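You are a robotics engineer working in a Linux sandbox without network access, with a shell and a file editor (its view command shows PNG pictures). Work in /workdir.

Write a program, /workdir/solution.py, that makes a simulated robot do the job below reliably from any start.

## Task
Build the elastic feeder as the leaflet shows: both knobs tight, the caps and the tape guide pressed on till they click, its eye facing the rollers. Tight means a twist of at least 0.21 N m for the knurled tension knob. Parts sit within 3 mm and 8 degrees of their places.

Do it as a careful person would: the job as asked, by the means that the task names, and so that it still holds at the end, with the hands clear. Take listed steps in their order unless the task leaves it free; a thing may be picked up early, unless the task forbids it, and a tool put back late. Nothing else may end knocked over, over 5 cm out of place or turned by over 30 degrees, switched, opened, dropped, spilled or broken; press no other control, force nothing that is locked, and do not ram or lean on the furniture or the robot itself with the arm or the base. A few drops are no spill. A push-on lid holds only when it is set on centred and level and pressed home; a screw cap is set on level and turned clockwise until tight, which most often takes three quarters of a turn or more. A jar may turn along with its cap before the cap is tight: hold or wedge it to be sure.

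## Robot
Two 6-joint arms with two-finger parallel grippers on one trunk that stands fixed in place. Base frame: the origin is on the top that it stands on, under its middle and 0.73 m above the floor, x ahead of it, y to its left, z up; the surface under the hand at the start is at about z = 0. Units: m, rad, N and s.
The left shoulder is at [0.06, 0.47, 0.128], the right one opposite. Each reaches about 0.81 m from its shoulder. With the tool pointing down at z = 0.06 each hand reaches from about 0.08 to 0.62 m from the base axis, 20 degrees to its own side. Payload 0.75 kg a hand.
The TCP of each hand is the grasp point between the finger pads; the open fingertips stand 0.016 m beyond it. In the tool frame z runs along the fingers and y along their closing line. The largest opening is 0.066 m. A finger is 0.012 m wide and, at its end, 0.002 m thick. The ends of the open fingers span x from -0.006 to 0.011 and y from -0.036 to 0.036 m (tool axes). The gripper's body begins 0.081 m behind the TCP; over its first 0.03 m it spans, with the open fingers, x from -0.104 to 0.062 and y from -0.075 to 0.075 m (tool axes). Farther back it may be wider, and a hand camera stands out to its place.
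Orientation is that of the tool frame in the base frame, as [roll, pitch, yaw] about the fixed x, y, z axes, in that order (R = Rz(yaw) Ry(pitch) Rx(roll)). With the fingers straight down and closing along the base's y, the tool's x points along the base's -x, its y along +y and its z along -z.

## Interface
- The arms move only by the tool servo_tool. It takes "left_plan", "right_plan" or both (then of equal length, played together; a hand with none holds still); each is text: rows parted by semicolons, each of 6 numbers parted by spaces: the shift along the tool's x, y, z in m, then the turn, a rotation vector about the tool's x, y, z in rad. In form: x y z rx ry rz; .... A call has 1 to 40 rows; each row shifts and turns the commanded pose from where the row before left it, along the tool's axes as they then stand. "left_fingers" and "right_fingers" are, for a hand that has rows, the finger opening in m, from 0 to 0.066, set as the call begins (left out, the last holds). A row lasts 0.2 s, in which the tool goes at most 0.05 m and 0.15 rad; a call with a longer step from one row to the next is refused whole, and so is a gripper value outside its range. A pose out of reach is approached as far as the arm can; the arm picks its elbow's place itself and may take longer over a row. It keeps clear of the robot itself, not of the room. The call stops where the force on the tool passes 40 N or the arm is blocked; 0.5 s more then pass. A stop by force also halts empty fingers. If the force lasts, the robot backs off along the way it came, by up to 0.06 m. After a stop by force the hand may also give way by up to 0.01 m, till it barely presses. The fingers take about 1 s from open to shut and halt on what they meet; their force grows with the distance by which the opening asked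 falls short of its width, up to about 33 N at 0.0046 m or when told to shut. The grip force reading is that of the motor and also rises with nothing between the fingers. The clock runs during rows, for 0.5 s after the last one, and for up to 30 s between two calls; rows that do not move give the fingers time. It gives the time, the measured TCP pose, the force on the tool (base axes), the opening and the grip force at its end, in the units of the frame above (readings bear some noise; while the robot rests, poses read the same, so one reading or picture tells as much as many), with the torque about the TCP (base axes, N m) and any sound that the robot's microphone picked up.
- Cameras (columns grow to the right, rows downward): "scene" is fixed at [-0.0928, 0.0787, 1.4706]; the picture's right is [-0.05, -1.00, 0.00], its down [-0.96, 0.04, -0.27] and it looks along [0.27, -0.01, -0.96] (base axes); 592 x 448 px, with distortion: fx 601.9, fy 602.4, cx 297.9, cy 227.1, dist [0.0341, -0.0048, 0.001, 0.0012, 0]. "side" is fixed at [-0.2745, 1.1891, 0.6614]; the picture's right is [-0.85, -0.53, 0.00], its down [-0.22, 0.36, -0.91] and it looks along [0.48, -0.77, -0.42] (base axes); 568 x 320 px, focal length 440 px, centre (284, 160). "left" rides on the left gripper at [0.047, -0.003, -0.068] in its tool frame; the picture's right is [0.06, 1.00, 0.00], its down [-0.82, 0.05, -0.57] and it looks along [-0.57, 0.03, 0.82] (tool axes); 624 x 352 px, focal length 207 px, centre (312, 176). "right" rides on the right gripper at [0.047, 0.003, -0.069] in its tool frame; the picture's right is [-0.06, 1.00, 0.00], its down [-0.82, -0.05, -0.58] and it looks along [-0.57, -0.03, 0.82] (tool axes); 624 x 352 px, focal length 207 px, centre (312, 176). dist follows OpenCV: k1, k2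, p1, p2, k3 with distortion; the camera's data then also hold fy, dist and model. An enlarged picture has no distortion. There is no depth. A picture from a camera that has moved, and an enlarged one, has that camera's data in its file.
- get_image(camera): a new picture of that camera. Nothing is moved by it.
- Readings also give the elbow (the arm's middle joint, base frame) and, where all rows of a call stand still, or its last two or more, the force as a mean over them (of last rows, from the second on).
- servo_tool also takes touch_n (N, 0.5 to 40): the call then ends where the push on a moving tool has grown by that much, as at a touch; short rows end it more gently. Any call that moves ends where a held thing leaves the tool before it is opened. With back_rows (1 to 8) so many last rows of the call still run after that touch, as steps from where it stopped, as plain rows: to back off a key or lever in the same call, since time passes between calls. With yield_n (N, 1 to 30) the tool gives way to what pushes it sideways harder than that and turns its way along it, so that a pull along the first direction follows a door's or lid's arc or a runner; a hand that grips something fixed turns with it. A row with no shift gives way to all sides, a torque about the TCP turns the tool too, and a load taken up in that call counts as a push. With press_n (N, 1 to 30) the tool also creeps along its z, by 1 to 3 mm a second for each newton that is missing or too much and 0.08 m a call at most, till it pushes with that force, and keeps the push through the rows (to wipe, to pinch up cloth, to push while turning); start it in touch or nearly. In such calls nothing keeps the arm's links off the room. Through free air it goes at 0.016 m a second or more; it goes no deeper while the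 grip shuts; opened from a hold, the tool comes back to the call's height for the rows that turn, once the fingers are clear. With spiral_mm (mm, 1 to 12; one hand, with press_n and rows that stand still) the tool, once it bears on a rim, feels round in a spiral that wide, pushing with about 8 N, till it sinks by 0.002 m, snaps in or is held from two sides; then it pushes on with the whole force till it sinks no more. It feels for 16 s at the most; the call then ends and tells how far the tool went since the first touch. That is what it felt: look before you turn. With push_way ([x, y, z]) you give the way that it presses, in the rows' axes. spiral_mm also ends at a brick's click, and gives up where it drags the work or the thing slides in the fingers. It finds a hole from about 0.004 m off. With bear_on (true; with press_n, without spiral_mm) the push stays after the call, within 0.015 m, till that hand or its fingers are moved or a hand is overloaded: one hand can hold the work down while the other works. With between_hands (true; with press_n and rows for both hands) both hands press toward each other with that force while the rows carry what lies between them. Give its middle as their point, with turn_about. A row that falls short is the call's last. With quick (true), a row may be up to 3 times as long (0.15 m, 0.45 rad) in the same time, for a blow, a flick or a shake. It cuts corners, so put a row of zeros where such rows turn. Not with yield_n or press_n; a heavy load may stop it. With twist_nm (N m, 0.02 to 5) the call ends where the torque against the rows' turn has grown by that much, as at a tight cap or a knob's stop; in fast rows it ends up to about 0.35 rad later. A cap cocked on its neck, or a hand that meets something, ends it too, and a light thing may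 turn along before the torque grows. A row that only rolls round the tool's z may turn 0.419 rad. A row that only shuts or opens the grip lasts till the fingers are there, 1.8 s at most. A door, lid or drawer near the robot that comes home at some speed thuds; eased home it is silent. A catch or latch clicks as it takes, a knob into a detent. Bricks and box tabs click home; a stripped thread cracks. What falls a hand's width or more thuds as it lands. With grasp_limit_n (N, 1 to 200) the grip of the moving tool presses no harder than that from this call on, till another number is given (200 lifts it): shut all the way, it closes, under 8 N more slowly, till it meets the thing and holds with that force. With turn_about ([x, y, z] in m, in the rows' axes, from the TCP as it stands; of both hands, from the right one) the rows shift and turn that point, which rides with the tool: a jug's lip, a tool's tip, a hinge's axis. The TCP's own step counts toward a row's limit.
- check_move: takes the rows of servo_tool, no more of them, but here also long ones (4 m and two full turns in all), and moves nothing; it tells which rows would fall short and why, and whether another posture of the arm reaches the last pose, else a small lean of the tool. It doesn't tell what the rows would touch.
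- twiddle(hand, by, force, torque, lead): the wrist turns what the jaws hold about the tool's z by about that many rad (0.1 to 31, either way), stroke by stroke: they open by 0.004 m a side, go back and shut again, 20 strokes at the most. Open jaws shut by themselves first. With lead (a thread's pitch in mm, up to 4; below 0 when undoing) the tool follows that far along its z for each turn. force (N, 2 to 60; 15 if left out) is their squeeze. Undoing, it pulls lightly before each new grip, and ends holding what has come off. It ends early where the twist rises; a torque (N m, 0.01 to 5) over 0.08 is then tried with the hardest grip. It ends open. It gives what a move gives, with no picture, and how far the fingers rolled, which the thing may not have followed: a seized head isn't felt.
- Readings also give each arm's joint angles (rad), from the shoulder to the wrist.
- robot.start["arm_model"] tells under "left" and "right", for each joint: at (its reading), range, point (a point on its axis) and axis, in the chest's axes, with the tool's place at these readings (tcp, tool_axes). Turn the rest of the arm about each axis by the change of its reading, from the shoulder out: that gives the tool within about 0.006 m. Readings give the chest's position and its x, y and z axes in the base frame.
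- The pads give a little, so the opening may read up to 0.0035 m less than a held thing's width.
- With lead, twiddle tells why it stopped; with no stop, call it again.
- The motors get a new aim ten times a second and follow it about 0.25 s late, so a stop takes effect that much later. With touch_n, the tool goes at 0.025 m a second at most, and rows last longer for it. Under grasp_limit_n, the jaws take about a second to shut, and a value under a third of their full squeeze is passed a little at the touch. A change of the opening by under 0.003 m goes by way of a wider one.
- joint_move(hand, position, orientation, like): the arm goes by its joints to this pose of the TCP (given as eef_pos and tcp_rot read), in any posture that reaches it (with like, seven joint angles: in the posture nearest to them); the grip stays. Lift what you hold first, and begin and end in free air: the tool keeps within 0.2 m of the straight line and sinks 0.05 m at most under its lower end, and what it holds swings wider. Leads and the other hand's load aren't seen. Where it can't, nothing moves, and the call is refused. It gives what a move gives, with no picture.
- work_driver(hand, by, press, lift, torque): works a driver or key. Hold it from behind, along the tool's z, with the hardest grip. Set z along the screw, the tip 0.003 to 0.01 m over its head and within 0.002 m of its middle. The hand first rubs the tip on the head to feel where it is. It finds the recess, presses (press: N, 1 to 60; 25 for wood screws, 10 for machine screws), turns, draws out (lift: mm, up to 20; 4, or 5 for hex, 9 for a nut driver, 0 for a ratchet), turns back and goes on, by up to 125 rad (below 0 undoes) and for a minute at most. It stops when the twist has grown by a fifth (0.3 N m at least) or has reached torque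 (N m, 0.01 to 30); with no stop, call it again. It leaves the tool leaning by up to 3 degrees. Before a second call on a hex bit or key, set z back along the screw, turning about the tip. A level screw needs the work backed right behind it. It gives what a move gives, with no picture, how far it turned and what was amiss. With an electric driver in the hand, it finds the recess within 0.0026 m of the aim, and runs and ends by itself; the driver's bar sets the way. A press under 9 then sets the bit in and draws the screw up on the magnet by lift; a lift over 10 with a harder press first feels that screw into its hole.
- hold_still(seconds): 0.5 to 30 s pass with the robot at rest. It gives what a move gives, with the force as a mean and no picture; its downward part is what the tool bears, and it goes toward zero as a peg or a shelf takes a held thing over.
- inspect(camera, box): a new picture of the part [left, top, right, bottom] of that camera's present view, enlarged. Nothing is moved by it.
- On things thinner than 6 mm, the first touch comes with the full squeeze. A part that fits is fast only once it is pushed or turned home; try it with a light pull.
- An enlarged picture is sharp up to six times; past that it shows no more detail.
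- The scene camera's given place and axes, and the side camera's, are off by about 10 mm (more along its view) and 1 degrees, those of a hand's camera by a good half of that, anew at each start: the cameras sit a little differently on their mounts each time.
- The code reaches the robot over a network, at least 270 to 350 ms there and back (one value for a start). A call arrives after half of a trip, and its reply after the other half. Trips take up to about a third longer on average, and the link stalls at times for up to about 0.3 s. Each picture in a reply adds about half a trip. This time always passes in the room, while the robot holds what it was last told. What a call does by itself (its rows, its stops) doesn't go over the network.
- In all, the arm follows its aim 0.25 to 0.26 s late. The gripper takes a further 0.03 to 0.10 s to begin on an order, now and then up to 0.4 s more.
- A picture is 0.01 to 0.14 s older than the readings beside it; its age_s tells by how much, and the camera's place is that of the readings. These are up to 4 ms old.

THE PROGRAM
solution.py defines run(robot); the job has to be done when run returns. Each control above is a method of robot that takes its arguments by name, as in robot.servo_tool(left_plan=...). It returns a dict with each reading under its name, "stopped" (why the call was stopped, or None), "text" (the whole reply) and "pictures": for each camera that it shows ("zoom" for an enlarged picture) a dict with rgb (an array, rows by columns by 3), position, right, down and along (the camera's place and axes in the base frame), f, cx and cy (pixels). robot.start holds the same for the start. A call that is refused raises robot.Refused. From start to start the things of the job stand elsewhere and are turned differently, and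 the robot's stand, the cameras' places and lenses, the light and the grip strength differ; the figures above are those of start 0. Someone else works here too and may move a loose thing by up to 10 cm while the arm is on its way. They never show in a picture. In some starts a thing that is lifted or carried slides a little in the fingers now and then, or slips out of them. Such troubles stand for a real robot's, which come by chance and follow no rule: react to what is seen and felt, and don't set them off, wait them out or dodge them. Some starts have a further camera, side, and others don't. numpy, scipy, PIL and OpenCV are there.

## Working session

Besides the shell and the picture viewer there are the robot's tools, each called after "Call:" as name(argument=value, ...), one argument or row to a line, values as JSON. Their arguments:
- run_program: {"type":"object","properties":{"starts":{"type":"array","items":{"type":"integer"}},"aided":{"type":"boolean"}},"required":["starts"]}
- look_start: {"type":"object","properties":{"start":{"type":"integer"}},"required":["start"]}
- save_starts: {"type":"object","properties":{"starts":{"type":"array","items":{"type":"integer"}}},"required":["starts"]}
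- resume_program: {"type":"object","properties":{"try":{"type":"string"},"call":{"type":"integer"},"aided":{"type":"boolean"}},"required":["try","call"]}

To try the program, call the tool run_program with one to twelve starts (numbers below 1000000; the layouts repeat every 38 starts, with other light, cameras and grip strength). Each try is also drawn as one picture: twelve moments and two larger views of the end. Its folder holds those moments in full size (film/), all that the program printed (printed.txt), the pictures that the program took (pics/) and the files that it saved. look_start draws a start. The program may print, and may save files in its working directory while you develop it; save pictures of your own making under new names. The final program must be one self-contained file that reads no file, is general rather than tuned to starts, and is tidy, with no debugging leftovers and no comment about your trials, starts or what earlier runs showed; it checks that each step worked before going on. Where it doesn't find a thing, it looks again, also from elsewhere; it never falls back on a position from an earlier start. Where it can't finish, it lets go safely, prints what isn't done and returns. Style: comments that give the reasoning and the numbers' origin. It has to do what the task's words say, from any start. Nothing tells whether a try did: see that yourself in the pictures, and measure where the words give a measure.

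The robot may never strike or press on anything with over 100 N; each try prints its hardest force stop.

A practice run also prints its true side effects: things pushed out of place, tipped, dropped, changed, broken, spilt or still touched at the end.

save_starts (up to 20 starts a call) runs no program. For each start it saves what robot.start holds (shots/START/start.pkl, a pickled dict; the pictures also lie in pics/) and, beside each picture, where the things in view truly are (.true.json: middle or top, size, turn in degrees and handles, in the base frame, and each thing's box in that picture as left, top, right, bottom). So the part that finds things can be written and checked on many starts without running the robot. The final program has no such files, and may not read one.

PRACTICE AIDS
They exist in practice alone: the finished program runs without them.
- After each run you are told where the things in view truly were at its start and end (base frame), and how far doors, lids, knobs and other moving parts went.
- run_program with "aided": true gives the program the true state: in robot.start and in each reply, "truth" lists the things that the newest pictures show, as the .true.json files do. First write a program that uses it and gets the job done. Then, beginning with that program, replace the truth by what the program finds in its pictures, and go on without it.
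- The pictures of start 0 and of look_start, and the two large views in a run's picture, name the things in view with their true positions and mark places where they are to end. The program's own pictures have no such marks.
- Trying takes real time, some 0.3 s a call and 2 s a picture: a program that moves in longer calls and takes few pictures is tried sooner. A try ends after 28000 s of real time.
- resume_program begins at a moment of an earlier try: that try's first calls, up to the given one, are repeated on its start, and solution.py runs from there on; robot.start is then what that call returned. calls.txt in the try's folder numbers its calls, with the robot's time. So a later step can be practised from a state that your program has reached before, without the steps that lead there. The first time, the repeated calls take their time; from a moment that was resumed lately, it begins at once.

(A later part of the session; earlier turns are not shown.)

```bash
cd /workdir && cat src/c_arm.py src/d_shapes.py
```

```text
# ---------------------------------------------------------------- self-calibration

# Each joint's gear has about this much play, which no calibration removes.
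PLAY = np.array([0.12, 0.06, 0.06, 0.12, 0.12, 0.13]) * DEG


class Calibration:
    """A Kalman filter over both arms' joint offsets, both hand cameras' mounts and the base's place.

    The readings are off by degrees, but by a steady angle in each joint, and every look at the base
    tells where the camera truly is.
    """
    START = {"left": 0, "right": 12}

    def __init__(self):
        arm = np.r_[np.array([1.5, 1.2, 1.2, 4, 2.5, 3]) * DEG, [7 * MM] * 3, [0.6 * DEG] * 3]
        self.x = np.zeros(27)
        self.covariance = np.diag(np.r_[arm, arm, 1, 1, 1] ** 2)
        self.given_mount = {}

    def offsets(self, side, x=None):
        return (self.x if x is None else x)[self.START[side]:][:6]

    def mount(self, side, x=None):
        return self.given_mount[side] @ small((self.x if x is None else x)[self.START[side] + 6:][:6])

    def camera(self, side, q, x=None):
        return forward(side, q + self.offsets(side, x)) @ self.mount(side, x)

    @property
    def base(self):
        return on_table(*self.x[24:])

    def place_base(self, place, spread):
        """Forgets where the base was and takes it to be at place (x, y, yaw), give or take spread."""
        self.x[24:] = place
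        self.covariance[24:], self.covariance[:, 24:] = 0, 0
        self.loosen_base(spread)

    def loosen_base(self, spread):
        self.covariance[24:, 24:] += np.diag(np.array([spread, spread, spread / BASE_HALF[0]]) ** 2)

    def expect_base(self, side, q):
        """The base's pose in this camera, its slope against the state, and the covariance from play."""
        def pose(x, play=0):
            return inverse(self.camera(side, q + play, x)) @ on_table(*x[24:])

        guess = pose(self.x)
        H = slope(lambda x: six_of(inverse(guess) @ pose(x)), self.x)
        G = H[:, self.START[side]:][:, :6] * PLAY
        return guess, H, G @ G.T + np.diag([0.1 * MM] * 3 + [0.02 * DEG] * 3) ** 2

    def update(self, miss, H, noise):
        gain = self.covariance @ H.T @ np.linalg.inv(H @ self.covariance @ H.T + noise)
        self.x = self.x + gain @ miss
        self.covariance = self.covariance - gain @ H @ self.covariance
        self.covariance = (self.covariance + self.covariance.T) / 2

    def see_base(self, side, q, picture, reach):
        """Learns from a picture of the base; returns where this camera sees it, or None."""
        guess, H, play = self.expect_base(side, q)
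        expected = H @ self.covariance @ H.T + play
        fit = fit_base(picture, guess, expected + np.diag([2 * MM, 2 * MM, 0, 0, 0, 0.5 * DEG]) ** 2, reach)
        if fit is None:
            return None
        pose, information, prior = fit
        # The fit leans on the guess; taking that pull out again leaves what the picture alone says.
        alone = np.linalg.inv(information + prior * 1e-3)
        step = six_of(inverse(guess) @ pose)
        miss = step + alone @ prior @ step
        surprise = miss @ np.linalg.solve(expected + alone, miss)
        if surprise > 25:
            # Far more than chance gives for six numbers: the base, which is loose, has moved.
            self.loosen_base(5 * MM)
        self.update(miss, H, alone + play)
        #D dbg('base', side, 'surprise %.1f' % surprise, (self.x[24:] * [1e3, 1e3, 1 / DEG]).round(1), (six_of(inverse(self.base) @ picture.pose @ pose) / np.repeat([MM, DEG], 3)).round(1))
        return pose


# ---------------------------------------------------------------- moving an arm

def friction_lag(q, direction):
    """How far each joint's reading stays from its command after a move in the given directions (+1, -1).

    The shoulder's and elbow's friction grows with the weight that they hold up, and they sag.
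    """
    elbow_arm = FOREARM * np.sin(q[1] + q[2])
    shoulder_arm = 0.306 * np.sin(q[1] + 0.2) + elbow_arm
    rising = np.array([-0.0024, 0.005, 0.0, -0.002, -0.002, -0.0037])
    falling = np.array([0.0024, 0.008 + 0.078 * shoulder_arm, 0.042 * elbow_arm, 0.002, 0.002, 0.0037])
    return np.where(direction > 0, rising, falling)


# A joint is only turned back for more than this, since crossing its friction costs some accuracy.
WORTH_TURNING = np.array([1, 3, 2, 0.3, 0.3, 0.3]) / 1000
# The joints' stiffness in N m per rad, from pressing on the base and on a tight knob.
STIFFNESS = np.array([61, 320, 280, 111, 53, 15])


class Arm:
    """Moves one arm in true poses: it allows for the readings' offsets and for the joints' friction.

    aim: the joint readings wanted. command: the robot's commanded pose, which the rows shift.
    trim: what this arm has been found to need on top of that (outward, sideways, up, roll).
    """

    def __init__(self, robot, side, calibration):
        self.robot, self.side, self.calibration = robot, side, calibration
        self.lens = Picture(robot.get_image(camera=side)["pictures"][side])
        start = forward(side, self.counted(robot.start["arm_model"][side]["at"]))
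        calibration.given_mount[side] = inverse(start) @ self.lens.pose
        self.sounds, self.woods = [], []
        self.direction, self.trim = np.ones(6), np.zeros(4)
        self.take(robot.start)
        self.lose_track()
        # What the hand holds, and the tool's pose in that part's frame.
        self.load, self.grip = None, None

    def counted(self, angles):
        """The third reading stands for no joint, and the left arm counts its waist and rolls the other way."""
        return np.delete(angles, 2) * ([-1, 1, 1, -1, 1, -1] if self.side == "left" else 1)

    def take(self, reply):
        self.reply, self.width = reply, reply[self.side + "_grip_width"]
        read = frame(reply[self.side + "_eef_pos"], Rotation.from_euler("xyz", reply[self.side + "_tcp_rot"]).as_matrix())
        # Pose and joints are about equally noisy, 0.3 mm at the hand.
        self.q = (joints_for(self.side, read) + self.counted(reply[self.side + "_joint angles"])) / 2
        self.sounds += re.findall("snap|pop", str(reply.get("heard")))
        self.hitch = reply.get("stopped") or "out of reach" in reply["text"] and "a pose was out of reach"

    def lose_track(self):
        """After a hitch the robot commands about the measured pose, but may have backed off by a centimetre."""
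        self.aim = self.farthest = self.q
        self.command, self.lost, self.landed = self.command_for(self.q), True, False

    @property
    def pose(self):
        return forward(self.side, self.q + self.calibration.offsets(self.side))

    @property
    def aimed_pose(self):
        return forward(self.side, self.aim + self.calibration.offsets(self.side))

    @property
    def twist(self):
        """The torque against a clockwise turn. It is the wrist motor's own, so it has little friction in it."""
        return -forward(self.side, self.q)[:3, 2] @ self.reply[self.side + "_torque"]

    @property
    def tip(self):
        """The point that matters, in the tool frame: the foot of a held part, else the TCP."""
        return inverse(self.grip)[:3, 3] if self.load else np.zeros(3)

    @property
    def give(self):
        """How far the joints' softness lets the tip shift sideways for each newton that pushes it up."""
        levers = slope(lambda q: apply(forward(self.side, q), self.tip), self.q)
        return levers / STIFFNESS @ levers[2] * [1, 1, 0]

    def holds(self, part):
        # The pads give, and a waist is narrower than the rim.
        return -6 * MM < self.width - 2 * part.shape.radius < 2 * MM

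    def readings_at(self, pose):
        return joints_for(self.side, pose) - self.calibration.offsets(self.side)

    def reaches(self, pose):
        q = self.readings_at(pose)
        return bool((q > JOINT_LOW).all() and (q < JOINT_HIGH).all())

    def command_for(self, aim):
        """The pose to command so that the joints come to rest at these readings."""
        command = forward(self.side, aim - friction_lag(aim, self.direction) + np.r_[np.zeros(5), self.trim[3]])
        return shifted(command, about_z(aim[0]) @ self.trim[:3])

    def path_through(self, poses, step, start=None):
        """Joint readings along straight lines through the poses; the wrist rolls the way that its range allows."""
        path, offsets = [self.aim if start is None else start], self.calibration.offsets(self.side)
        for pose in poses:
            first, last = path[-1], self.readings_at(pose)
            origin = forward(self.side, first + offsets)[:3, 3]
            count = int(max(np.linalg.norm(pose[:3, 3] - origin) / step, abs(last - first).max() / 0.11)) + 1
            for share in np.arange(1, count + 1) / count:
                between = forward(self.side, first + (last - first) * share + offsets)
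                between[:3, 3] = origin + (pose[:3, 3] - origin) * share
                path.append(np.clip(self.readings_at(between), JOINT_LOW - 0.04, JOINT_HIGH + 0.04))
        return path[1:]

    def aim_at(self, aim):
        """Makes these readings the aim and notes which joints turn back for them; returns the pose to command."""
        onward = (aim - self.farthest) * self.direction
        self.aim, self.farthest, self.landed = aim, np.where((onward > 0) | (onward < -WORTH_TURNING), aim, self.farthest), False
        self.direction = np.where(onward < -WORTH_TURNING, -self.direction, self.direction)
        return self.command_for(aim)

    def follow(self, path, fingers=None, rest=0, **options):
        """Plays a path of joint readings, each commanded ahead by its friction."""
        self.play([row for aim in path for row in self.rows_to(self.aim_at(aim))] + [np.zeros(6)] * rest, fingers, **options)

    def rows_to(self, command):
        step = six_of(inverse(self.command) @ command)
        count = int(max(np.linalg.norm(step[:3]) / 0.049, np.linalg.norm(step[3:]) / 0.149)) + 1
        if abs(step[:5]).max() < 2e-5:
            # A row that only rolls may be longer.
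            step[:5], count = 0, int(abs(step[5]) / 0.41) + 1
        self.command = command
        return [np.r_[turn_by(step[3:] * k / count).T @ step[:3], step[3:]] / count for k in range(count)]

    def play(self, rows, fingers=None, **options):
        if fingers is not None:
            options[self.side + "_fingers"] = float(np.clip(fingers, 0, 0.066))
        for first in range(0, len(rows), 40):
            plan = "; ".join(" ".join("%.6f" % v for v in row) for row in rows[first:first + 40])
            self.take(self.robot.servo_tool(**{self.side + "_plan": plan}, **options))
            #D note_move(self, self.reply, rows, options)
            if self.hitch:
                return self.lose_track()

    def go(self, pose, step, **options):
        self.follow(self.path_through([pose], step), **options)

    def set_fingers(self, opening):
        """Opens or shuts on the spot; five still rows give the fingers their second."""
        self.play([np.zeros(6)] * 5, opening)

    def push(self, force):
        """Leans on what is under the hand. Each joint aims past by its share, so no force goes sideways."""
        lever = slope(lambda q: forward(self.side, q + self.calibration.offsets(self.side))[2, 3:], self.aim)[0]
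        rows = [self.rows_to(self.command_for(self.aim - share * force * lever / STIFFNESS)) for share in (0.6, 0.8, 1)]
        self.play(sum(rows, []) + [np.zeros(6)] * 3)

    def ease(self):
        """Takes a push off by aiming at the height reached, with no joint turning back: that could pull."""
        self.farthest = self.readings_at(shifted(self.aimed_pose, UP * (self.pose - self.aimed_pose)[2, 3]))
        self.follow([self.farthest], rest=1)

    def miss(self, pose):
        """What the tip lacks to be where pose has it, in the trim's terms."""
        shift = apply(pose, self.tip) - apply(self.pose, self.tip)
        return np.r_[about_z(-self.aim[0]) @ shift, turn_of(inverse(self.pose) @ pose)[2]]

    def lower(self, pose):
        """A pose under the present one, leant about the tip by up to 2 degrees if that keeps the shoulder from turning back.

        A stretched arm sinks by its elbow while its shoulder lifts, and a lifting shoulder gives way to any push.
        """
        pivot = frame(apply(pose, self.tip), about_z(self.aim[0]))

        def leant(angle):
            return pivot @ frame(turn=about_y(angle)) @ inverse(pivot) @ pose

        shoulder = self.readings_at(pose)[1]
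        if shoulder >= self.aim[1]:
            return pose
        return leant(np.clip(0.01 * (self.aim[1] - shoulder) / (self.readings_at(leant(0.01))[1] - shoulder), -2 * DEG, 2 * DEG))

    def land(self, pose, way=(), fingers=None):
        """Comes to pose from above and from one side, always alike: then the hand stops within 0.3 mm of where
        it stopped before, while small corrections on the spot get lost in the joints' friction and play."""
        above = joints_for(self.side, shifted(pose, about_z(heading(pose[:3, 3] - SHOULDER[self.side])) @ [0, -6 * MM, 12 * MM]))
        # The shoulder has to come from above even where the elbow alone would do.
        above[1] = min(above[1], joints_for(self.side, pose)[1] - 0.01)
        above = forward(self.side, above)
        if way:
            self.follow(self.path_through([*way, above], 0.03), fingers, rest=1)
        else:
            self.jump(above)
        if not self.hitch:
            self.jump(pose)
        self.landed = not self.hitch
        # The shoulder sinks while it waits, so the height is learnt at once.
        self.trim[2] = np.clip(self.trim[2] + 0.8 * self.landed * self.miss(self.aimed_pose)[2], -0.012, 0.012)

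    def settle(self, pose, within):
        """Unless the hand is within that much of pose, lands there, mending the last miss; returns whether it moved."""
        outward, sideways, up, roll = self.miss(pose)
        # The roll counts as a length on the bridge.
        if np.linalg.norm([outward, sideways, roll * 0.03]) < within and abs(up) < 2.5 * MM \
                and np.linalg.norm(turn_of(inverse(self.pose) @ pose)) < 2 * DEG:
            return False
        self.trim = np.clip(self.trim + self.landed * self.miss(self.aimed_pose) * [0.9, 0.9, 0, 0.9], -0.02, 0.02)
        self.land(pose)
        return True

    def rise(self, by):
        self.go(shifted(self.aimed_pose, UP * by), step=0.015)

    def jump(self, pose):
        """Goes by the joints to pose, which over a few centimetres is straight enough.

        Rows each leave a little error in the robot's commanded pose; this sets it exactly.
        """
        command = self.aim_at(np.clip(self.readings_at(pose), JOINT_LOW - 0.04, JOINT_HIGH + 0.04))
        like = np.insert(self.counted(np.insert(joints_for(self.side, command), 2, 0)), 2, 0)
        try:
            self.take(self.robot.joint_move(hand=self.side, position=command[:3, 3].tolist(), like=like.tolist(),
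< truncated lines 299-360 >
...        low, high = at.min(0), np.maximum(at.max(0), at.min(0) + size)
            counts = np.ceil((high - low - overlap) / (size - overlap) - 1e-6).astype(int)
            for x in np.linspace(low[0], high[0] - size[0], counts[0]):
                for y in np.linspace(low[1], high[1] - size[1], counts[1]):
                    corner = np.minimum([x, y], whole.size - size)
                    if ((at > corner + overlap / 2) & (at < corner + size - overlap / 2)).all(1).any():
                        yield self.look(np.r_[corner, corner + size])


# ---------------------------------------------------------------- the parts' shapes

def ring(radius, height, count=48, at=(0, 0)):
    """Points round a level circle, with its directions and its outward sides."""
    angle = np.arange(count) * 2 * np.pi / count
    outward = np.stack([np.cos(angle), np.sin(angle), 0 * angle], 1)
    return outward * np.reshape(radius, (-1, 1)) + np.outer(height, UP) + [*at, 0], np.cross(UP, outward), outward


def line(start, end, outward, count):
    start, end = np.asarray(start, float), np.asarray(end, float)
    points = start + (end - start) * (np.arange(count)[:, None] + 0.5) / count
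    return points, np.tile(unit(end - start), (count, 1)), np.tile(outward, (count, 1))


def joined(edges):
    return [np.vstack(column) for column in zip(*edges)]


def upright_sides(profile, eye):
    """The two lines along which the eye sees past each longer upright stretch of a turned part's side."""
    edges = []
    for (radius, low), (_, high) in zip(profile, profile[1:]):
        for sign in (-1, 1) if high - low > 5 * MM and np.hypot(*eye[:2]) > 1.1 * radius else ():
            side = about_z(heading(eye) + sign * np.arccos(radius / np.hypot(*eye[:2])))[:, 0]
            edges.append(line(side * radius + UP * low, side * radius + UP * high, side, int((high - low) / (3 * MM))))
    return edges


# How far the axis of a part that has fallen leans from upright.
ON_SIDE, ON_HEAD = np.pi / 2, np.pi


def attitude(shape, lean):
    """The frame of a part that rests with this lean, in the frame on the table under its middle; its top leans toward x."""
    turn = about_y(lean)
    return frame(UP * (shape.radius if lean == ON_SIDE else shape.height / 2) - turn @ UP * shape.height / 2, turn)


def hull(shape):
    return np.vstack([shape.foot, shape.foot + UP * shape.top])


class Round:
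    """A turned part. Its frame is at the middle of its foot, z along its axis.

    profile: its corners (radius, height) in mm, from the foot up the side and in across the top to the bore or axis.
    underside: those that only show from below. leans: the ways in which it can rest that can be told apart.
    """
    yaws = [0.0]

    def __init__(self, colour, profile, underside=(), leans=(0, ON_SIDE)):
        self.colour, self.profile, self.leans = colour, np.array(profile) * MM, leans
        self.underside = np.array(underside or [(profile[-1][0], 0)]) * MM
        self.radius, self.height = self.profile.max(0)
        self.top, self.hole, self.rim = self.height, self.profile[-1, 0], self.profile[np.argmax(self.profile[:, 1]), 0]
        self.face = joined([ring(self.hole + (self.rim - self.hole) * share, self.height, 12) for share in (0.35, 0.75)])[0]
        self.bores, self.foot = np.array([[0, 0, self.height]]), ring(self.radius, 0, 24)[0]
        # The cross-section in cells of 0.1 mm, a little shrunk, tells which edges the part itself hides.
        section = np.zeros((800, 800), np.uint8)
        cv2.fillPoly(section, [np.round(np.vstack([self.profile, [self.hole, 0]]) / (0.1 * MM)).astype(np.int32)], 1)
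        self.solid = cv2.erode(section, np.ones((3, 3), np.uint8)) > 0

    def covers(self, x, y, margin):
        return np.hypot(x, y) < self.radius + margin

    def unhidden(self, edges, eye):
        points = edges[0]
        rays = points[:, None] + unit(eye - points)[:, None] * np.geomspace(0.3 * MM, 0.06, 24)[:, None]
        cells = np.clip(np.array([rays[..., 2], np.hypot(rays[..., 0], rays[..., 1])]) / (0.1 * MM), 0, 799).round().astype(int)
        return [column[~(self.solid[tuple(cells)] & (rays[..., 2] > 0)).any(1)] for column in edges]

    def silhouette(self, eye):
        return joined([ring(*limb(self.profile, ring(1, 0)[2] @ eye, eye[2]))] + upright_sides(self.profile, eye))

    def outline(self, eye):
        """The edges that show from afar: the silhouette, the near rim of the top, and the bore."""
        rim = ring(self.rim, self.height)
        edges = [self.silhouette(eye), [column[rim[2] @ eye > self.radius] for column in rim]]
        return joined(edges + ([ring(*self.profile[-1], 20)] if self.hole else []))

    def details(self, eye):
        """All the edges that show close up."""
        corners = np.vstack([self.profile, self.underside]) if eye[2] < 0 else self.profile
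        rings = [ring(radius, height, 48 if radius > 6 * MM else 24) for radius, height in corners if radius]
        return self.unhidden(joined(rings + upright_sides(self.profile, eye)), eye)


class Guide(Round):
    """The tape guide: a round body and, along its y, an eye of wire."""

    def __init__(self):
        super().__init__("yellow", [(9, 0), (9, 15.5), (9, 21.5), (7, 24.2), (0, 24.2)], [(3.5, 0)])
        self.top = 44.5 * MM
        # The wire hides the middle of the top, so the colour is taken at the shoulder.
        self.face = ring(7.5 * MM, 22 * MM, 16)[0]

    @staticmethod
    def wire(eye):
        edges = []
        for ends in (((0, -7, 42.6), (0, 7, 42.6)), ((0, -7, 25.2), (0, 7, 25.2)), ((0, 11, 29), (0, 11, 39)), ((0, -11, 29), (0, -11, 39))):
            points, along, _ = line(*np.array(ends) * MM, UP, 10)
            side = unit(np.cross(along, points - eye))
            edges += [(points + side * sign * 1.2 * MM, along, side * sign) for sign in (-1, 1)]
        return joined(edges)


class Bridge:
    """The bar over the rollers; its holes lie along its y. Its sides mirror the table, so only its top is used."""
    colour, yaws, leans = "metal", np.arange(0, 180, 6) * DEG, (0,)
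    half, height, top, hole, radius = np.array([11, 56]) * MM, 9 * MM, 9 * MM, 3.5 * MM, 11 * MM
    bores = np.array([(0, y, 9) for y in (-42, 0, 42)]) * MM
    face = np.array([(x, y, 9) for x in (-7, 7) for y in np.linspace(-52, 52, 12)]) * MM
    foot = np.array([(x, y, 0) for x in (-11, 0, 11) for y in np.linspace(-56, 56, 15)]) * MM

    def covers(self, x, y, margin):
        return (abs(x) < self.half[0] + margin) & (abs(y) < self.half[1] + margin)

    def silhouette(self, eye):
        x, y, z = *(self.half - 0.4 * MM), self.height - 0.2 * MM
        return joined([line((sign * x, 0.003 - y, z), (sign * x, y - 0.003, z), (sign, 0, 0), 28) for sign in (-1, 1)]
                      + [line((0.003 - x, sign * y, z), (x - 0.003, sign * y, z), (0, sign, 0), 10) for sign in (-1, 1)])

    def outline(self, eye):
        return joined([self.silhouette(eye)] + [ring(self.hole, self.height - 0.6 * MM, 20, bore[:2]) for bore in self.bores])

    details = outline


def washer(radius, height, hole, bevel=0.6):
    return [(radius - bevel, 0), (radius, bevel), (radius, height - bevel), (radius - bevel, height),
            (hole + bevel, height), (hole, height - bevel)]


def reel(radius, height, hole, waist, flange, bevel=0.6):
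    """A washer with a narrower waist between two flanges."""
    corners = washer(radius, height, hole, bevel)
    return corners[:2] + [(radius, flange), (waist, flange + 0.8), (waist, height - flange - 0.8), (radius, height - flange)] + corners[2:]


# Sizes as measured in enlarged pictures from the hands.
SHAPES = {
    "small roller": Round("white", reel(12, 30, 3.5, 10.8, 3)),
    "large roller": Round("orange", reel(16, 30, 3.5, 14.8, 3)),
    "bridge": Bridge(),
    "cap": Round("red", [(8, 0), (8, 13), (5, 17), (0, 17)], [(3.5, 0)], (0, ON_SIDE, ON_HEAD)),
    "guide": Guide(),
    "pad": Round("red", washer(16, 8, 4.5)),
    "plate": Round("metal", washer(29, 9, 4.5)),
    "spool": Round("card", reel(28, 51.2, 4.5, 26.5, 1.5, 0.2)),
    "collar": Round("blue", washer(13, 12, 4.5)),
    "knob": Round("black", [(14.9, 3.7), (14.55, 15), (4.4, 15)], [(9, 3.7), (9, 0), (4.4, 0)], (0, ON_SIDE, ON_HEAD)),
}
ORIENTED = ("bridge", "guide")  # all other parts are the same however they are turned


# ---------------------------------------------------------------- a shape in a picture

def seen_at(picture, poses, points):
    """Pixels of the same points for many poses of their thing in the camera."""
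    return picture.pixels(points @ poses[:, :3, :3].transpose(0, 2, 1) + poses[:, None, :3, 3])


def edge_match(picture, poses, edges, coarse):
    """For each pose, 0 to 1: how well these edges lie on changes of colour, give or take coarse."""
    points, _, outward = edges
    pixel = poses[0, 2, 3] / picture.focal[0]
    gap = max(0.6 * coarse, 1.1 * pixel)
    image = picture.smoothed(gap / pixel / 2)
    inner, outer = (seen_at(picture, poses, points + outward * sign * gap) for sign in (-1, 1))
    change = np.linalg.norm(picture.sample(outer, image) - picture.sample(inner, image), axis=-1)
    return (change / (change + 1.5) * picture.shows(inner, 1) * picture.shows(outer, 1)).mean(1)


def best_pose(picture, shape, guess, shifts, coarse):
    """Of the guess (thing in camera) with these shifts, the pose where outline and colours fit best, and its score."""
    poses = np.tile(guess, (len(shifts), 1, 1))
    poses[:, :3, 3] += shifts @ guess[:3, :3].T
    eye, colour = inverse(guess)[:3, 3], picture.likeness(shape.colour)
    points, _, outward = shape.silhouette(eye)
    score = edge_match(picture, poses, shape.outline(eye), coarse)
    face = seen_at(picture, poses, shape.face)
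    score += picture.sample(face, colour).mean(1)
    score -= picture.sample(seen_at(picture, poses, points + outward * 3.5 * MM), colour).mean(1) * (0.3 if shape.colour == "card" else 1)
    if shape.hole and shape.colour != "black":
        # A bore looks unlike the top round it.
        unlike = picture.sample(face, picture.tint).mean(1) - picture.sample(seen_at(picture, poses, shape.bores), picture.tint).mean(1)
        score -= (0.8 if shape.colour == "card" else 0.4) * np.clip(1 - np.linalg.norm(unlike, axis=1) / 0.35, 0, 1)
    return poses[np.argmax(score)], score.max() / 2


def steps_of(*spans):
    """All steps small(six) made of these six spans' values."""
    return np.stack(np.meshgrid(*spans, indexing="ij"), -1).reshape(-1, 6).astype(float)


def span(reach, step):
    return np.arange(-round(reach / step), round(reach / step) + 1) * step


def grid(reach, step, heights=(0,)):
    return steps_of(span(reach, step), span(reach, step), heights, 0, 0, 0)[:, :3]


def stepped(pose, steps):
    """The pose after each of many steps small(six)."""
    poses = np.tile(np.eye(4), (len(steps), 1, 1))
    poses[:, :3, 3], poses[:, :3, :3] = steps[:, :3], Rotation.from_rotvec(steps[:, 3:]).as_matrix()
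    return pose @ poses


def crispness(picture, poses, edges, blur):
    """For each pose, 0 to 1: how well these edges lie on changes of colour that run their way, give or take blur."""
    middle = poses[len(poses) // 2]
    changes = picture.changes(max(1.0, blur * picture.focal[0] / middle[2, 3]))
    x, y = edge_normals(picture, middle, *edges)[1].T
    at = seen_at(picture, poses, edges[0])
    xx, xy, yy = np.moveaxis(picture.sample(at, changes), -1, 0)
    across = np.maximum(xx * x * x + 2 * xy * x * y + yy * y * y, 0)
    change = np.maximum(np.sqrt(across) - 1.5 * np.sqrt(np.maximum(xx + yy - across, 0)), 0)
    return (change / (change + 0.4)).sum(1) / np.maximum(picture.shows(at).sum(1), 0.7 * len(x))


def fit_shape(picture, shape, expected, steps, spread, pivot=np.eye(4)):
    """The pose (thing in camera) near the expected one whose edges fit best, and its crispness.

    Poses are steps small(six) about pivot, a frame on the thing. The best few of the given steps are each refined
    by drawing others round them, again and again like the best of the last draw. A step beyond its likely spread
    costs a little score: one picture tells depth and lean poorly, so these stay unless the edges insist.
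    """
    def poses(six):
        return stepped(expected @ pivot, six) @ inverse(pivot)

    def merit(six, edges, blur):
        return crispness(picture, poses(six), edges, blur) - 0.015 * np.log1p((six / spread) ** 2).sum(1)

    random, fits, spread = np.random.default_rng(0), [], np.maximum(spread, 1e-6)
    scores = merit(steps, shape.details(inverse(expected)[:3, 3]), 0.6 * MM)
    while len(fits) < 3 and scores.max() > 0:
        first = steps[np.argmax(scores)]
        scores[np.linalg.norm((poses(steps) - poses(first[None]))[:, :2, 3], axis=1) < 1.6 * MM] = 0
        edges = shape.details(inverse(poses(first[None])[0])[:3, 3])
        best = first + random.normal(size=(25, 6)) * np.minimum(spread, [0.7 * MM] * 3 + [0.02] * 3)
        for blur in np.array([0.5, 0.5, 0.3, 0.3, 0.3, 0.15, 0.15, 0.15, 0.15]) * MM:
            draws = best.mean(0) + random.normal(size=(150, 25)) @ (best - best.mean(0)) / 4.5
            best = draws[np.argsort(-merit(draws, edges, blur))[:25]]
        step = best.mean(0)[None]
        fits.append((merit(step, edges, blur)[0], poses(step)[0], crispness(picture, poses(step), edges, blur)[0]))
    return max(fits, key=lambda fit: fit[0], default=(0, expected, 0.0))[1:]


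def fit_resting(picture, shape, place, lean, slack):
    """The crispness and the frame on the table (in the camera) of a part that rests with this lean near place."""
    turns = lean == ON_SIDE or isinstance(shape, Bridge)
    steps = steps_of(span(slack, MM), span(slack, MM), 0, 0, 0, span(6 * DEG * turns, 6 * DEG if lean else 1 * DEG))
    pivot = inverse(attitude(shape, lean))
    pose, score = fit_shape(picture, shape, inverse(picture.pose) @ place @ inverse(pivot), steps,
                            [0.02, 0.02, 0.8 * MM, 0.002, 0.002, 0.2 * turns], pivot)
    return score, pose @ pivot


def turn_to_eye(picture, pose, span):
    """The guide's pose (in the camera), turned about its axis by at most span so that its y lies along the eye."""
    poses = np.array([pose @ frame(turn=about_z(yaw)) for yaw in np.arange(-span, span, 1.5 * DEG)])
    return poses[np.argmax([edge_match(picture, T[None], Guide.wire(inverse(T)[:3, 3]), 0.8 * MM)[0] for T in poses])]


def winding_shade(picture, pose):
    """How bright a spool's winding is (about -1.4 black, -0.25 white), or None where its flange hides it."""
    eye, shape = inverse(pose)[:3, 3], SHAPES["spool"]
    if np.hypot(*eye[:2]) < shape.radius + 0.1 * eye[2]:
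        return None
    points = np.array([about_z(heading(eye) + a)[:, 0] * 26 * MM + UP * z for a in (-0.2, 0, 0.2) for z in (0.014, 0.02, 0.026)])
    at = seen_at(picture, pose[None], points)
    return float(np.median(picture.sample(at, picture.tint)[..., 2])) if picture.shows(at).all() else None
```

```bash
cd /workdir && sed -n 295,366p src/c_arm.py; cat src/e_find.py src/f_table.py
```

```text
        command = self.aim_at(np.clip(self.readings_at(pose), JOINT_LOW - 0.04, JOINT_HIGH + 0.04))
        like = np.insert(self.counted(np.insert(joints_for(self.side, command), 2, 0)), 2, 0)
        try:
            self.take(self.robot.joint_move(hand=self.side, position=command[:3, 3].tolist(), like=like.tolist(),
                                            orientation=Rotation.from_matrix(command[:3, :3]).as_euler("xyz").tolist()))
        except self.robot.Refused:
            # Rows get as near as the arm can.
            return self.play(self.rows_to(command))
        #D note_move(self, self.reply, [], {})
        self.command, self.lost = command, False
        if self.hitch:
            self.lose_track()

    def look(self, box=None):
        """A picture from this hand (box: a part of it, enlarged) with the camera's calibrated pose."""
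        if box is None:
            reply = self.robot.get_image(camera=self.side)
        else:
            reply = self.robot.inspect(camera=self.side, box=[int(v) for v in box])
        picture = Picture(reply["pictures"][self.side if box is None else "zoom"])
        # The arm creeps on after a move, so the joints are taken from the picture's own pose.
        self.q = joints_for(self.side, picture.pose @ inverse(self.calibration.given_mount[self.side]))
        picture.pose = self.calibration.camera(self.side, self.q)
        wood = picture.wood_colour() if box is None else None
        if wood is not None:
            self.woods.append(wood)
        picture.balance(np.median(self.woods, 0) if self.woods else np.log(picture.rgb.mean((0, 1)) + 5))
        #D note_picture(picture, self)
        return picture

    def zoom_on(self, shape, pose, slack):
        """An enlarged picture of a shape at this pose, with slack round it."""
        camera = self.calibration.camera(self.side, self.q)
        local = apply(inverse(camera) @ pose, hull(shape))
        at, size = self.lens.pixels(local), self.lens.size
        low, high = at.min(0), at.max(0)
        # Pictures stay sharp up to six times.
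        half = np.clip((((high - low) / 2 + slack * self.lens.focal / local[:, 2].mean()) / size).max(), 1 / 12, 1 / 2) * size
        middle = np.clip((low + high) / 2, half, size - half)
        return self.look(np.r_[middle - half, middle + half].round())


class Overview:
    """The fixed camera over the table; its given pose is corrected once the hands know where the base is."""

    def __init__(self, robot):
        self.robot, self.correction, self.wood = robot, np.eye(4), None

    def look(self, box=None):
        if box is None:
            picture = Picture(self.robot.get_image(camera="scene")["pictures"]["scene"])
            wood = picture.wood_colour()
            self.wood = np.log(picture.rgb.mean((0, 1)) + 5) if wood is None else wood
        else:
            picture = Picture(self.robot.inspect(camera="scene", box=[int(v) for v in box])["pictures"]["zoom"])
        picture.pose = self.correction @ picture.pose
        picture.balance(self.wood)
        #D note_picture(picture, None)
        return picture

    def tiles(self, whole, places):
        """Enlarged pictures that cover these places; they overlap by more than a part's size."""
        at, size, overlap = whole.project(places), whole.size / 2.6, 30
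        at = at[whole.shows(at)]
        if len(at):
            low, high = at.min(0), np.maximum(at.max(0), at.min(0) + size)
            counts = np.ceil((high - low - overlap) / (size - overlap) - 1e-6).astype(int)
            for x in np.linspace(low[0], high[0] - size[0], counts[0]):
                for y in np.linspace(low[1], high[1] - size[1], counts[1]):
                    corner = np.minimum([x, y], whole.size - size)
                    if ((at > corner + overlap / 2) & (at < corner + size - overlap / 2)).all(1).any():
                        yield self.look(np.r_[corner, corner + size])


# ---------------------------------------------------------------- finding things

# Where things may lie, as (x, y) from and to, and the cell of a view from above.
AREA, CELL = np.array([[0.0, -0.72], [0.74, 0.72]]), 2.5 * MM


def around(position, reach):
    return np.array([position[:2] - reach, position[:2] + reach])


def places_in(area, step):
    return np.stack(np.meshgrid(*[np.arange(a, b + step / 2, step) for a, b in area.T], [0.0]), -1).reshape(-1, 3)


def cells_shown(picture, area=AREA):
    """The grid of places on the table, within area, that covers this picture."""
    coarse = places_in(area, 0.02) + UP * 0.02
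    local = apply(inverse(picture.pose), coarse)
    shown = coarse[picture.shows(picture.pixels(local), -20) & (local[:, 2] > 0.02)]
    if not len(shown):
        return None
    spans = [np.arange(a - 0.04, b + 0.04, CELL) for a, b in zip(shown.min(0)[:2], shown.max(0)[:2])]
    return np.stack(np.meshgrid(*spans, [0.0], indexing="ij"), -1)[:, :, 0]


def stands_out(layer, covers, yaws, reach):
    """For each cell: how much more of layer lies on a shape centred there than round it, and the best yaw."""
    x, y = np.mgrid[-reach:reach + 1, -reach:reach + 1] * CELL
    scores = []
    for yaw in yaws:
        u, v = x * np.cos(yaw) + y * np.sin(yaw), y * np.cos(yaw) - x * np.sin(yaw)
        inside, beside = covers(u, v, -1 * MM), covers(u, v, 8 * MM) & ~covers(u, v, 2.5 * MM)
        scores.append(cv2.filter2D(layer, -1, inside / inside.sum() - beside / beside.sum(), borderType=cv2.BORDER_CONSTANT))
    return np.max(scores, 0), np.asarray(yaws)[np.argmax(scores, 0)]


def find_base(picture):
    """The base's place (x, y, yaw), as the green oblong of its size; its direction is still open."""
    cells = cells_shown(picture)
    layer = picture.sample(picture.project(cells + UP * BASE_TOP), picture.likeness("green"))
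    score, yaw = stands_out(layer, lambda x, y, margin: (abs(x) < BASE_HALF[0] + margin) & (abs(y) < BASE_HALF[1] + margin),
                            np.arange(0, 180, 3) * DEG, 68)
    best = np.unravel_index(np.argmax(score), score.shape)
    return np.r_[cells[best][:2], yaw[best]] if score[best] > 0.45 else None


def lettering(picture, pose):
    """Above 0 if the base (pose in the camera) lies as thought, below if half a turn round: its name is at -x, -y."""
    points = np.array([(x, y, BASE_TOP / MM) for y in (-55, -53, -51, -45, -43, -41) for x in range(-130, -36, 2)]) * MM
    verdict = 0
    for sign in (1, -1):
        at = seen_at(picture, pose[None], points * [sign, sign, 1])
        name, beside = picture.sample(at, picture.tint)[0, :, 2].reshape(2, -1)
        clear = picture.shows(at).reshape(2, -1).all(0) & (picture.sample(at, picture.likeness("green")).reshape(2, -1)[1] > 0.5)
        verdict += sign * np.clip(name - beside, -0.2, 0.5) @ clear / len(clear)
    return verdict


# The leaflet is an A3 card that leans back: how far its top is behind its lower edge, half its width, its height.
LEAFLET = np.array([0.153, 0.2125, 0.255])


def find_leaflet(pictures):
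    """The frame at the middle of the leaflet's lower edge, from where card meets wood there and up its sides."""
    marks = [((0.03, across, 0.03), (-0.06, across, 0)) for across in np.linspace(-0.95, 0.95, 14)]
    marks += [((up, 0.97 * sign, up), (up, 1.04 * sign, up)) for up in np.linspace(0.03, 0.3, 6) for sign in (-1, 1)]
    card, beside = np.array(marks).transpose(1, 0, 2) * LEAFLET
    places = np.array([on_table(x, y, yaw) for x in np.arange(0.35, 0.7, 0.01) for y in np.arange(-0.36, 0.36, 0.01)
                       for yaw in np.arange(-6, 7, 3) * DEG])
    score = 0
    for picture in pictures:
        poses = inverse(picture.pose) @ places
        score += (picture.sample(seen_at(picture, poses, card), picture.likeness("not wood"))
                  * picture.sample(seen_at(picture, poses, beside), picture.likeness("wood"))).mean(1)
    return places[np.argmax(score)] if score.max() > 0.6 else None


def on_top(picture, pose, radius):
    """Whether a circle round this place shows mostly wood or the base, unlike one beyond the table's edge."""
    at = picture.project(apply(pose, ring(radius, 0)[0]))[None]
    return sum(picture.sample(at, picture.likeness(colour)).mean() for colour in ("wood", "green")) > 0.55


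def find_parts(picture, kinds, level, area=AREA):
    """[(score, kind, pose)] for whatever looks like an upright part of these kinds; level(xy) is the height there."""
    cells, found = cells_shown(picture, area), []
    for kind in kinds if cells is not None else []:
        shape = SHAPES[kind]
        at = picture.project(cells + UP * shape.height)
        layer = picture.sample(at, picture.likeness(shape.colour))
        score, yaw = stands_out(layer, shape.covers, shape.yaws, 26 if kind == "bridge" else 15)
        if kind == "spool":
            # Card is nearly the colour of the wood; the dark bore in its middle marks a spool better.
            light = picture.sample(at, picture.tint)[..., 2].copy()
            bore = cv2.blur(light, (9, 9)) - cv2.GaussianBlur(light, (0, 0), 0.8)
            score = np.minimum(bore, 1) * (cv2.blur(layer, (15, 15)) > 0.4)
        peaks = np.argwhere((score == cv2.dilate(score, np.ones((5, 5)))) & (score > 0.25))
        for i, j in sorted(peaks, key=lambda peak: -score[tuple(peak)])[:6]:
            guess = inverse(picture.pose) @ frame(cells[i, j] + UP * level(cells[i, j]), about_z(yaw[i, j]))
            pose, quality = max((best_pose(picture, shape, guess @ frame(turn=about_z(turn)), grid(10 * MM, 2 * MM), 2 * MM)
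                                 for turn in (np.array([-3, 0, 3]) * DEG if kind == "bridge" else [0])), key=lambda fit: fit[1])
            pose, quality = best_pose(picture, shape, pose, grid(1.5 * MM, 0.75 * MM), 1.5 * MM)
            found.append((quality, kind, picture.pose @ pose))
    return found


# ---------------------------------------------------------------- the job, as the leaflet gives it

# The base's pins in its own frame, x toward the rollers: (x, y, radius, top) in mm, measured in close pictures.
PINS = {name: np.array(size) * MM for name, size in {
    "front pin": (64, -42, 3, 60.5), "middle pin": (64, 0, 3, 52.5), "back pin": (64, 42, 3, 60.5), "end pin": (120, 0, 3, 26),
    "outer spindle": (-98, 12, 4, 104.5), "inner spindle": (-18, 12, 4, 104.5)}.items()}


class Step:
    """One part onto one pin. height: where its foot ends, in mm; the stack under it adds up to that."""

    def __init__(self, kind, pin, height, winding=None):
        self.kind, self.pin, self.winding = kind, pin, winding
        self.seat = frame((*PINS[pin][:2], height * MM))
        # Where the part first meets a pin: the bridge goes over the two taller ones first.
        self.entry = PINS["front pin" if kind == "bridge" else pin][3]
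        # Where its foot comes to rest: a knob sinks only 3.2 mm, to the start of its thread.
        self.rest = self.entry - 3.2 * MM if kind == "knob" else height * MM
        self.clicks = kind in ("cap", "guide")

    def at(self, height):
        """The frame, on the base, of the part on its pin at this height."""
        return frame((*self.seat[:2, 3], height))

    def __str__(self):
        return "the %s on the %s" % (" ".join(filter(None, [self.winding, self.kind])), self.pin)


STEPS = [Step("small roller", "front pin", 13), Step("large roller", "middle pin", 13), Step("small roller", "back pin", 13),
         Step("bridge", "middle pin", 43), Step("cap", "front pin", 52), Step("cap", "back pin", 52), Step("guide", "end pin", 13),
         Step("pad", "outer spindle", 13), Step("pad", "inner spindle", 13),
         Step("plate", "outer spindle", 21), Step("plate", "inner spindle", 21),
         Step("spool", "outer spindle", 30, "black"), Step("spool", "inner spindle", 30, "white"),
         Step("collar", "outer spindle", 82), Step("collar", "inner spindle", 82),
         Step("knob", "outer spindle", 94), Step("knob", "inner spindle", 94)]


class Part:
    def __init__(self, kind, pose, score):
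        self.kind, self.shape, self.pose, self.score = kind, SHAPES[kind], pose, score
        self.step = None  # set from the moment that it heads for its pin
        self.lean, self.doubtful = 0, True  # doubtful: it may have fallen since its last close look
        self.shades = []
        self.crispness = 0.0  # of the last look at it in the hand
        self.silent_presses = 0

    @property
    def position(self):
        return self.pose[:3, 3]

    @property
    def top(self):
        return 2 * self.shape.radius if self.lean == ON_SIDE else self.shape.top

    @property
    def winding(self):
        if not self.shades:
            return None
        return "black" if np.median(self.shades) < -0.9 else "white"

    def overlaps(self, other):
        for a, b in ((self, other), (other, self)):
            x, y, _ = apply(inverse(a.pose), b.position)
            if a.shape.covers(x, y, b.shape.radius - 4 * MM):
                return True
        return False

    def seen(self, picture, pose):
        """Takes over a sighting (its frame on the table, in the camera). Of upright parts, only two have a direction."""
        if self.kind == "guide" and not self.lean:
            pose = turn_to_eye(picture, pose, 90 * DEG)
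        if self.kind == "spool":
            shade = winding_shade(picture, pose @ attitude(self.shape, self.lean))
            self.shades += [] if shade is None else [shade]
        pose, yaw = picture.pose @ pose, heading(self.pose[:, 0])
        if self.lean == ON_SIDE:
            yaw = heading(pose[:, 0])
        elif self.kind in ORIENTED:
            # Half a turn changes nothing about them.
            yaw += wrap(2 * (heading(pose[:, 0]) - yaw)) / 2
        self.pose = frame((*pose[:2, 3], self.position[2]), about_z(yaw))

    def left_at(self, pose):
        """Notes how the part will come to rest when it is let go on the table in this pose."""
        self.lean, self.doubtful = min(self.shape.leans, key=lambda lean: abs(lean - np.arccos(np.clip(pose[2, 2], -1, 1)))), True
        self.pose = on_table(*apply(pose, UP * self.shape.height / 2)[:2], heading(pose[:, 2 if self.lean == ON_SIDE else 0]))


# ---------------------------------------------------------------- what stands in the way

class Relief:
    """The height of everything on the table, each thing widened by a margin."""
    CORNER, CELL = np.array([-0.3, -1.0]), 2 * MM

    def __init__(self, margin):
        self.margin, self.heights = margin, np.zeros((650, 1000), np.float32)

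    def add_post(self, at, radius, top):
        middle = (np.asarray(at[:2]) - self.CORNER) / self.CELL
        radius = (radius + self.margin) / self.CELL
        low, high = np.maximum(middle - radius, 0).astype(int), np.maximum(middle + radius + 2, 0).astype(int)
        window = self.heights[low[0]:high[0], low[1]:high[1]]
        i, j = np.indices(window.shape)
        np.maximum(window, top * (np.hypot(i + low[0] - middle[0], j + low[1] - middle[1]) <= radius), out=window)

    def add_block(self, pose, half, top):
        corners = apply(pose, np.array([[1, 1, 0], [1, -1, 0], [-1, -1, 0], [-1, 1, 0]]) * [*(half + self.margin), 0])
        layer = np.zeros_like(self.heights)
        cv2.fillConvexPoly(layer, np.round((corners[:, :2] - self.CORNER) / self.CELL)[:, ::-1].astype(np.int32), float(top))
        np.maximum(self.heights, layer, out=self.heights)

    def add_part(self, part, pose):
        if part.kind == "bridge":
            self.add_block(pose, part.shape.half, pose[2, 3] + part.top)
        else:
            # The guide's eye is wider than its body.
            radius = 13 * MM if part.kind == "guide" else part.shape.radius
            length = (part.shape.top - part.shape.height / 2) * (part.lean == ON_SIDE)
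            self.add_post(pose[:3, 3], np.hypot(radius, length), pose[2, 3] + part.top)

    def cells(self, points):
        return tuple(np.clip(np.round((points[:, :2] - self.CORNER) / self.CELL).astype(int), 0, np.array(self.heights.shape) - 1).T)

    def gaps(self, points):
        return points[:, 2] - self.heights[self.cells(points)]

    def headroom(self, points):
        """How far the lowest of these points is above what lies under it."""
        return self.gaps(points).min()

    def hides(self, point, eye):
        return self.headroom(point + unit(eye - point) * np.arange(0, min(0.6, np.linalg.norm(eye - point)), self.CELL)[:, None]) < 0


def lattice(xs, ys, z):
    return np.array([(x, y, z) for x in xs for y in ys], float) * MM


# The gripper's underside in the tool frame: the body, the camera's housing, the bracket opposite, the wrist,
# and the flanks that come low when the hand leans.
BODY = np.vstack([lattice(np.linspace(-36, 36, 10), np.linspace(-75, 75, 19), -80),
                  lattice(np.linspace(38, 66, 5), np.linspace(-13, 13, 4), -61),
                  lattice(np.linspace(-106, -40, 9), np.linspace(-26, 26, 7), -85),
                  lattice(np.linspace(-115, 45, 9), np.linspace(-45, 45, 5), -150),
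                  lattice(np.linspace(-50, 50, 5), np.linspace(-50, 50, 5), -220)]
                 + [lattice([-115], np.linspace(-26, 26, 5), z) for z in (-100, -115, -130)]
                 + [lattice([66], np.linspace(-20, 20, 4), z) for z in (-75, -90, -110, -130)]
                 + [lattice([-36, 36], np.linspace(-75, 75, 10), z) for z in (-100, -120)])
# A finger's outer side: (z, from x, to x, thickness) in mm; it grows from the tip toward the body.
FINGER = [(16, -3, 8, 3), (8, -6, 11, 6), (0, -8, 13, 10), (-10, -11, 16, 14), (-20, -14, 19, 18), (-40, -22, 25, 26), (-60, -25, 25, 26)]


def hand_points(*openings):
    fingers = [lattice(np.linspace(x0, x1, 5), [sign * (opening / MM / 2 + y) for sign in (-1, 1) for y in (1, thick)], z)
               for z, x0, x1, thick in FINGER for opening in openings]
    return np.vstack([BODY] + fingers)


# The score from which a sighting counts. The guide's wire and the spools' wood-like card lower theirs.
SURE = {kind: {"guide": 0.5, "spool": 0.66}.get(kind, 0.76) for kind in SHAPES}
# The crispness from which a close look counts.
CRISP = 0.33


class Table:
    """What is known of the things on the table."""

    def __init__(self, calibration):
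        self.calibration, self.leaflet = calibration, None
        self.loose, self.fitted = [], []
        self.refuted = []  # sightings that a close look didn't bear out
        self.mishaps = []  # tool poses at which the present step has gone wrong

    def wanted(self, kind):
        return sum(step.kind == kind for step in STEPS) - sum(part.kind == kind for part in self.fitted)

    def missing(self):
        return [kind for kind in SHAPES if sum(part.kind == kind for part in self.loose) < self.wanted(kind)]

    def assign(self, part, step):
        """Counts a part as fitted in this step or, with no step, as not fitted after all."""
        part.step = step
        self.fitted = [other for other in self.fitted if other is not part] + ([part] if step else [])

    def level(self, position):
        """The height of what a part here stands on."""
        return BASE_TOP if (abs(apply(inverse(self.calibration.base), position)[:2]) < BASE_HALF).all() else 0.0

    def relief(self, margin, without=()):
        relief, base = Relief(margin), self.calibration.base
        relief.add_block(base, BASE_HALF, BASE_TOP)
        for x, y, radius, top in PINS.values():
            relief.add_post(apply(base, [x, y, 0]), radius, top)
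        for part in self.loose + self.fitted:
            if part not in without:
                relief.add_part(part, part.pose if part.step is None else base @ part.step.seat)
        # The robot's own pole and feet.
        relief.add_post((0.03, 0), 0.06, 0.04)
        relief.add_post((0.03, 0), 0.03, 1.0)
        for shoulder in SHOULDER.values():
            # The robot keeps its hands 0.1 m from a shoulder's axis.
            relief.add_post(shoulder, 0.1, 0.17)
        if self.leaflet is not None:
            # A stair over the sloping card, and the prop behind it.
            back, half, high = LEAFLET
            for share in np.arange(0, 1, 1 / 12):
                front = share * back
                relief.add_block(self.leaflet @ frame((0.15 + front / 2, 0, 0)), np.array([0.15 - front / 2, half + 5 * MM]), high * (share + 1 / 12))
        return relief

    def absorb(self, picture, area=AREA, lenience=0.0):
        """Brings the list of loose parts up to date with what this picture shows of the area.

        lenience lowers the score that a missing part needs: one that has fallen looks only roughly like its kind.
        """
        screen, eye = self.relief(1 * MM, self.loose), picture.pose[:3, 3]
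        sightings = find_parts(picture, [kind for kind in SHAPES if self.wanted(kind)], self.level, area)
        taken = []
        for score, kind, pose in sorted(sightings, key=lambda sighting: -sighting[0]):
            new = Part(kind, pose, score)
            refuted = sum(part.kind == kind and new.overlaps(part) and score < part.score + 0.08 for part in self.refuted)
            if score < max(SURE[kind] - lenience * (kind in self.missing()), 0.3) or refuted > (lenience > 0) \
                    or screen.hides(apply(pose, UP * new.shape.height), eye) or any(new.overlaps(part) for part in taken):
                continue
            if score < SURE[kind] and not on_top(picture, pose, new.shape.radius + 0.015):
                continue
            # A far view can be off by more than a small part's size.
            rivals = [part for part in self.loose if new.overlaps(part)
                      or part.kind == kind and part not in taken and np.linalg.norm(part.position - new.position) < 0.03]
            if any(part.kind != kind and part.score - SURE[part.kind] > score - SURE[kind] + 0.05 for part in rivals):
                continue
            part = next((part for part in rivals if part.kind == kind), None)
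            if part is None:
                part = Part(kind, frame((0, 0, self.level(new.position))), score)
                #D dbg('new', kind, new.position[:2].round(3), round(score, 2), [p.kind for p in rivals])
            if not part.lean:
                part.seen(picture, inverse(picture.pose) @ pose)
            part.score = max(part.score, score)
            self.loose = [other for other in self.loose if other not in rivals] + [part]
            taken.append(part)
        # A part is gone where bare wood shows all over its place.
        within = [part for part in self.loose if (abs(part.position[:2] - area.mean(0)) < (area[1] - area[0]) / 2).all()]
        for part in [part for part in within if part not in taken and part.kind != "spool"]:
            at = picture.project(apply(part.pose, grid(part.shape.radius + 6 * MM, 2 * MM, [part.shape.height])))[None]
            if picture.shows(at).all() and picture.sample(at, picture.likeness("wood")).mean() > 0.95:
                #D dbg('gone', part.kind, part.position[:2].round(3))
                self.loose.remove(part)
```

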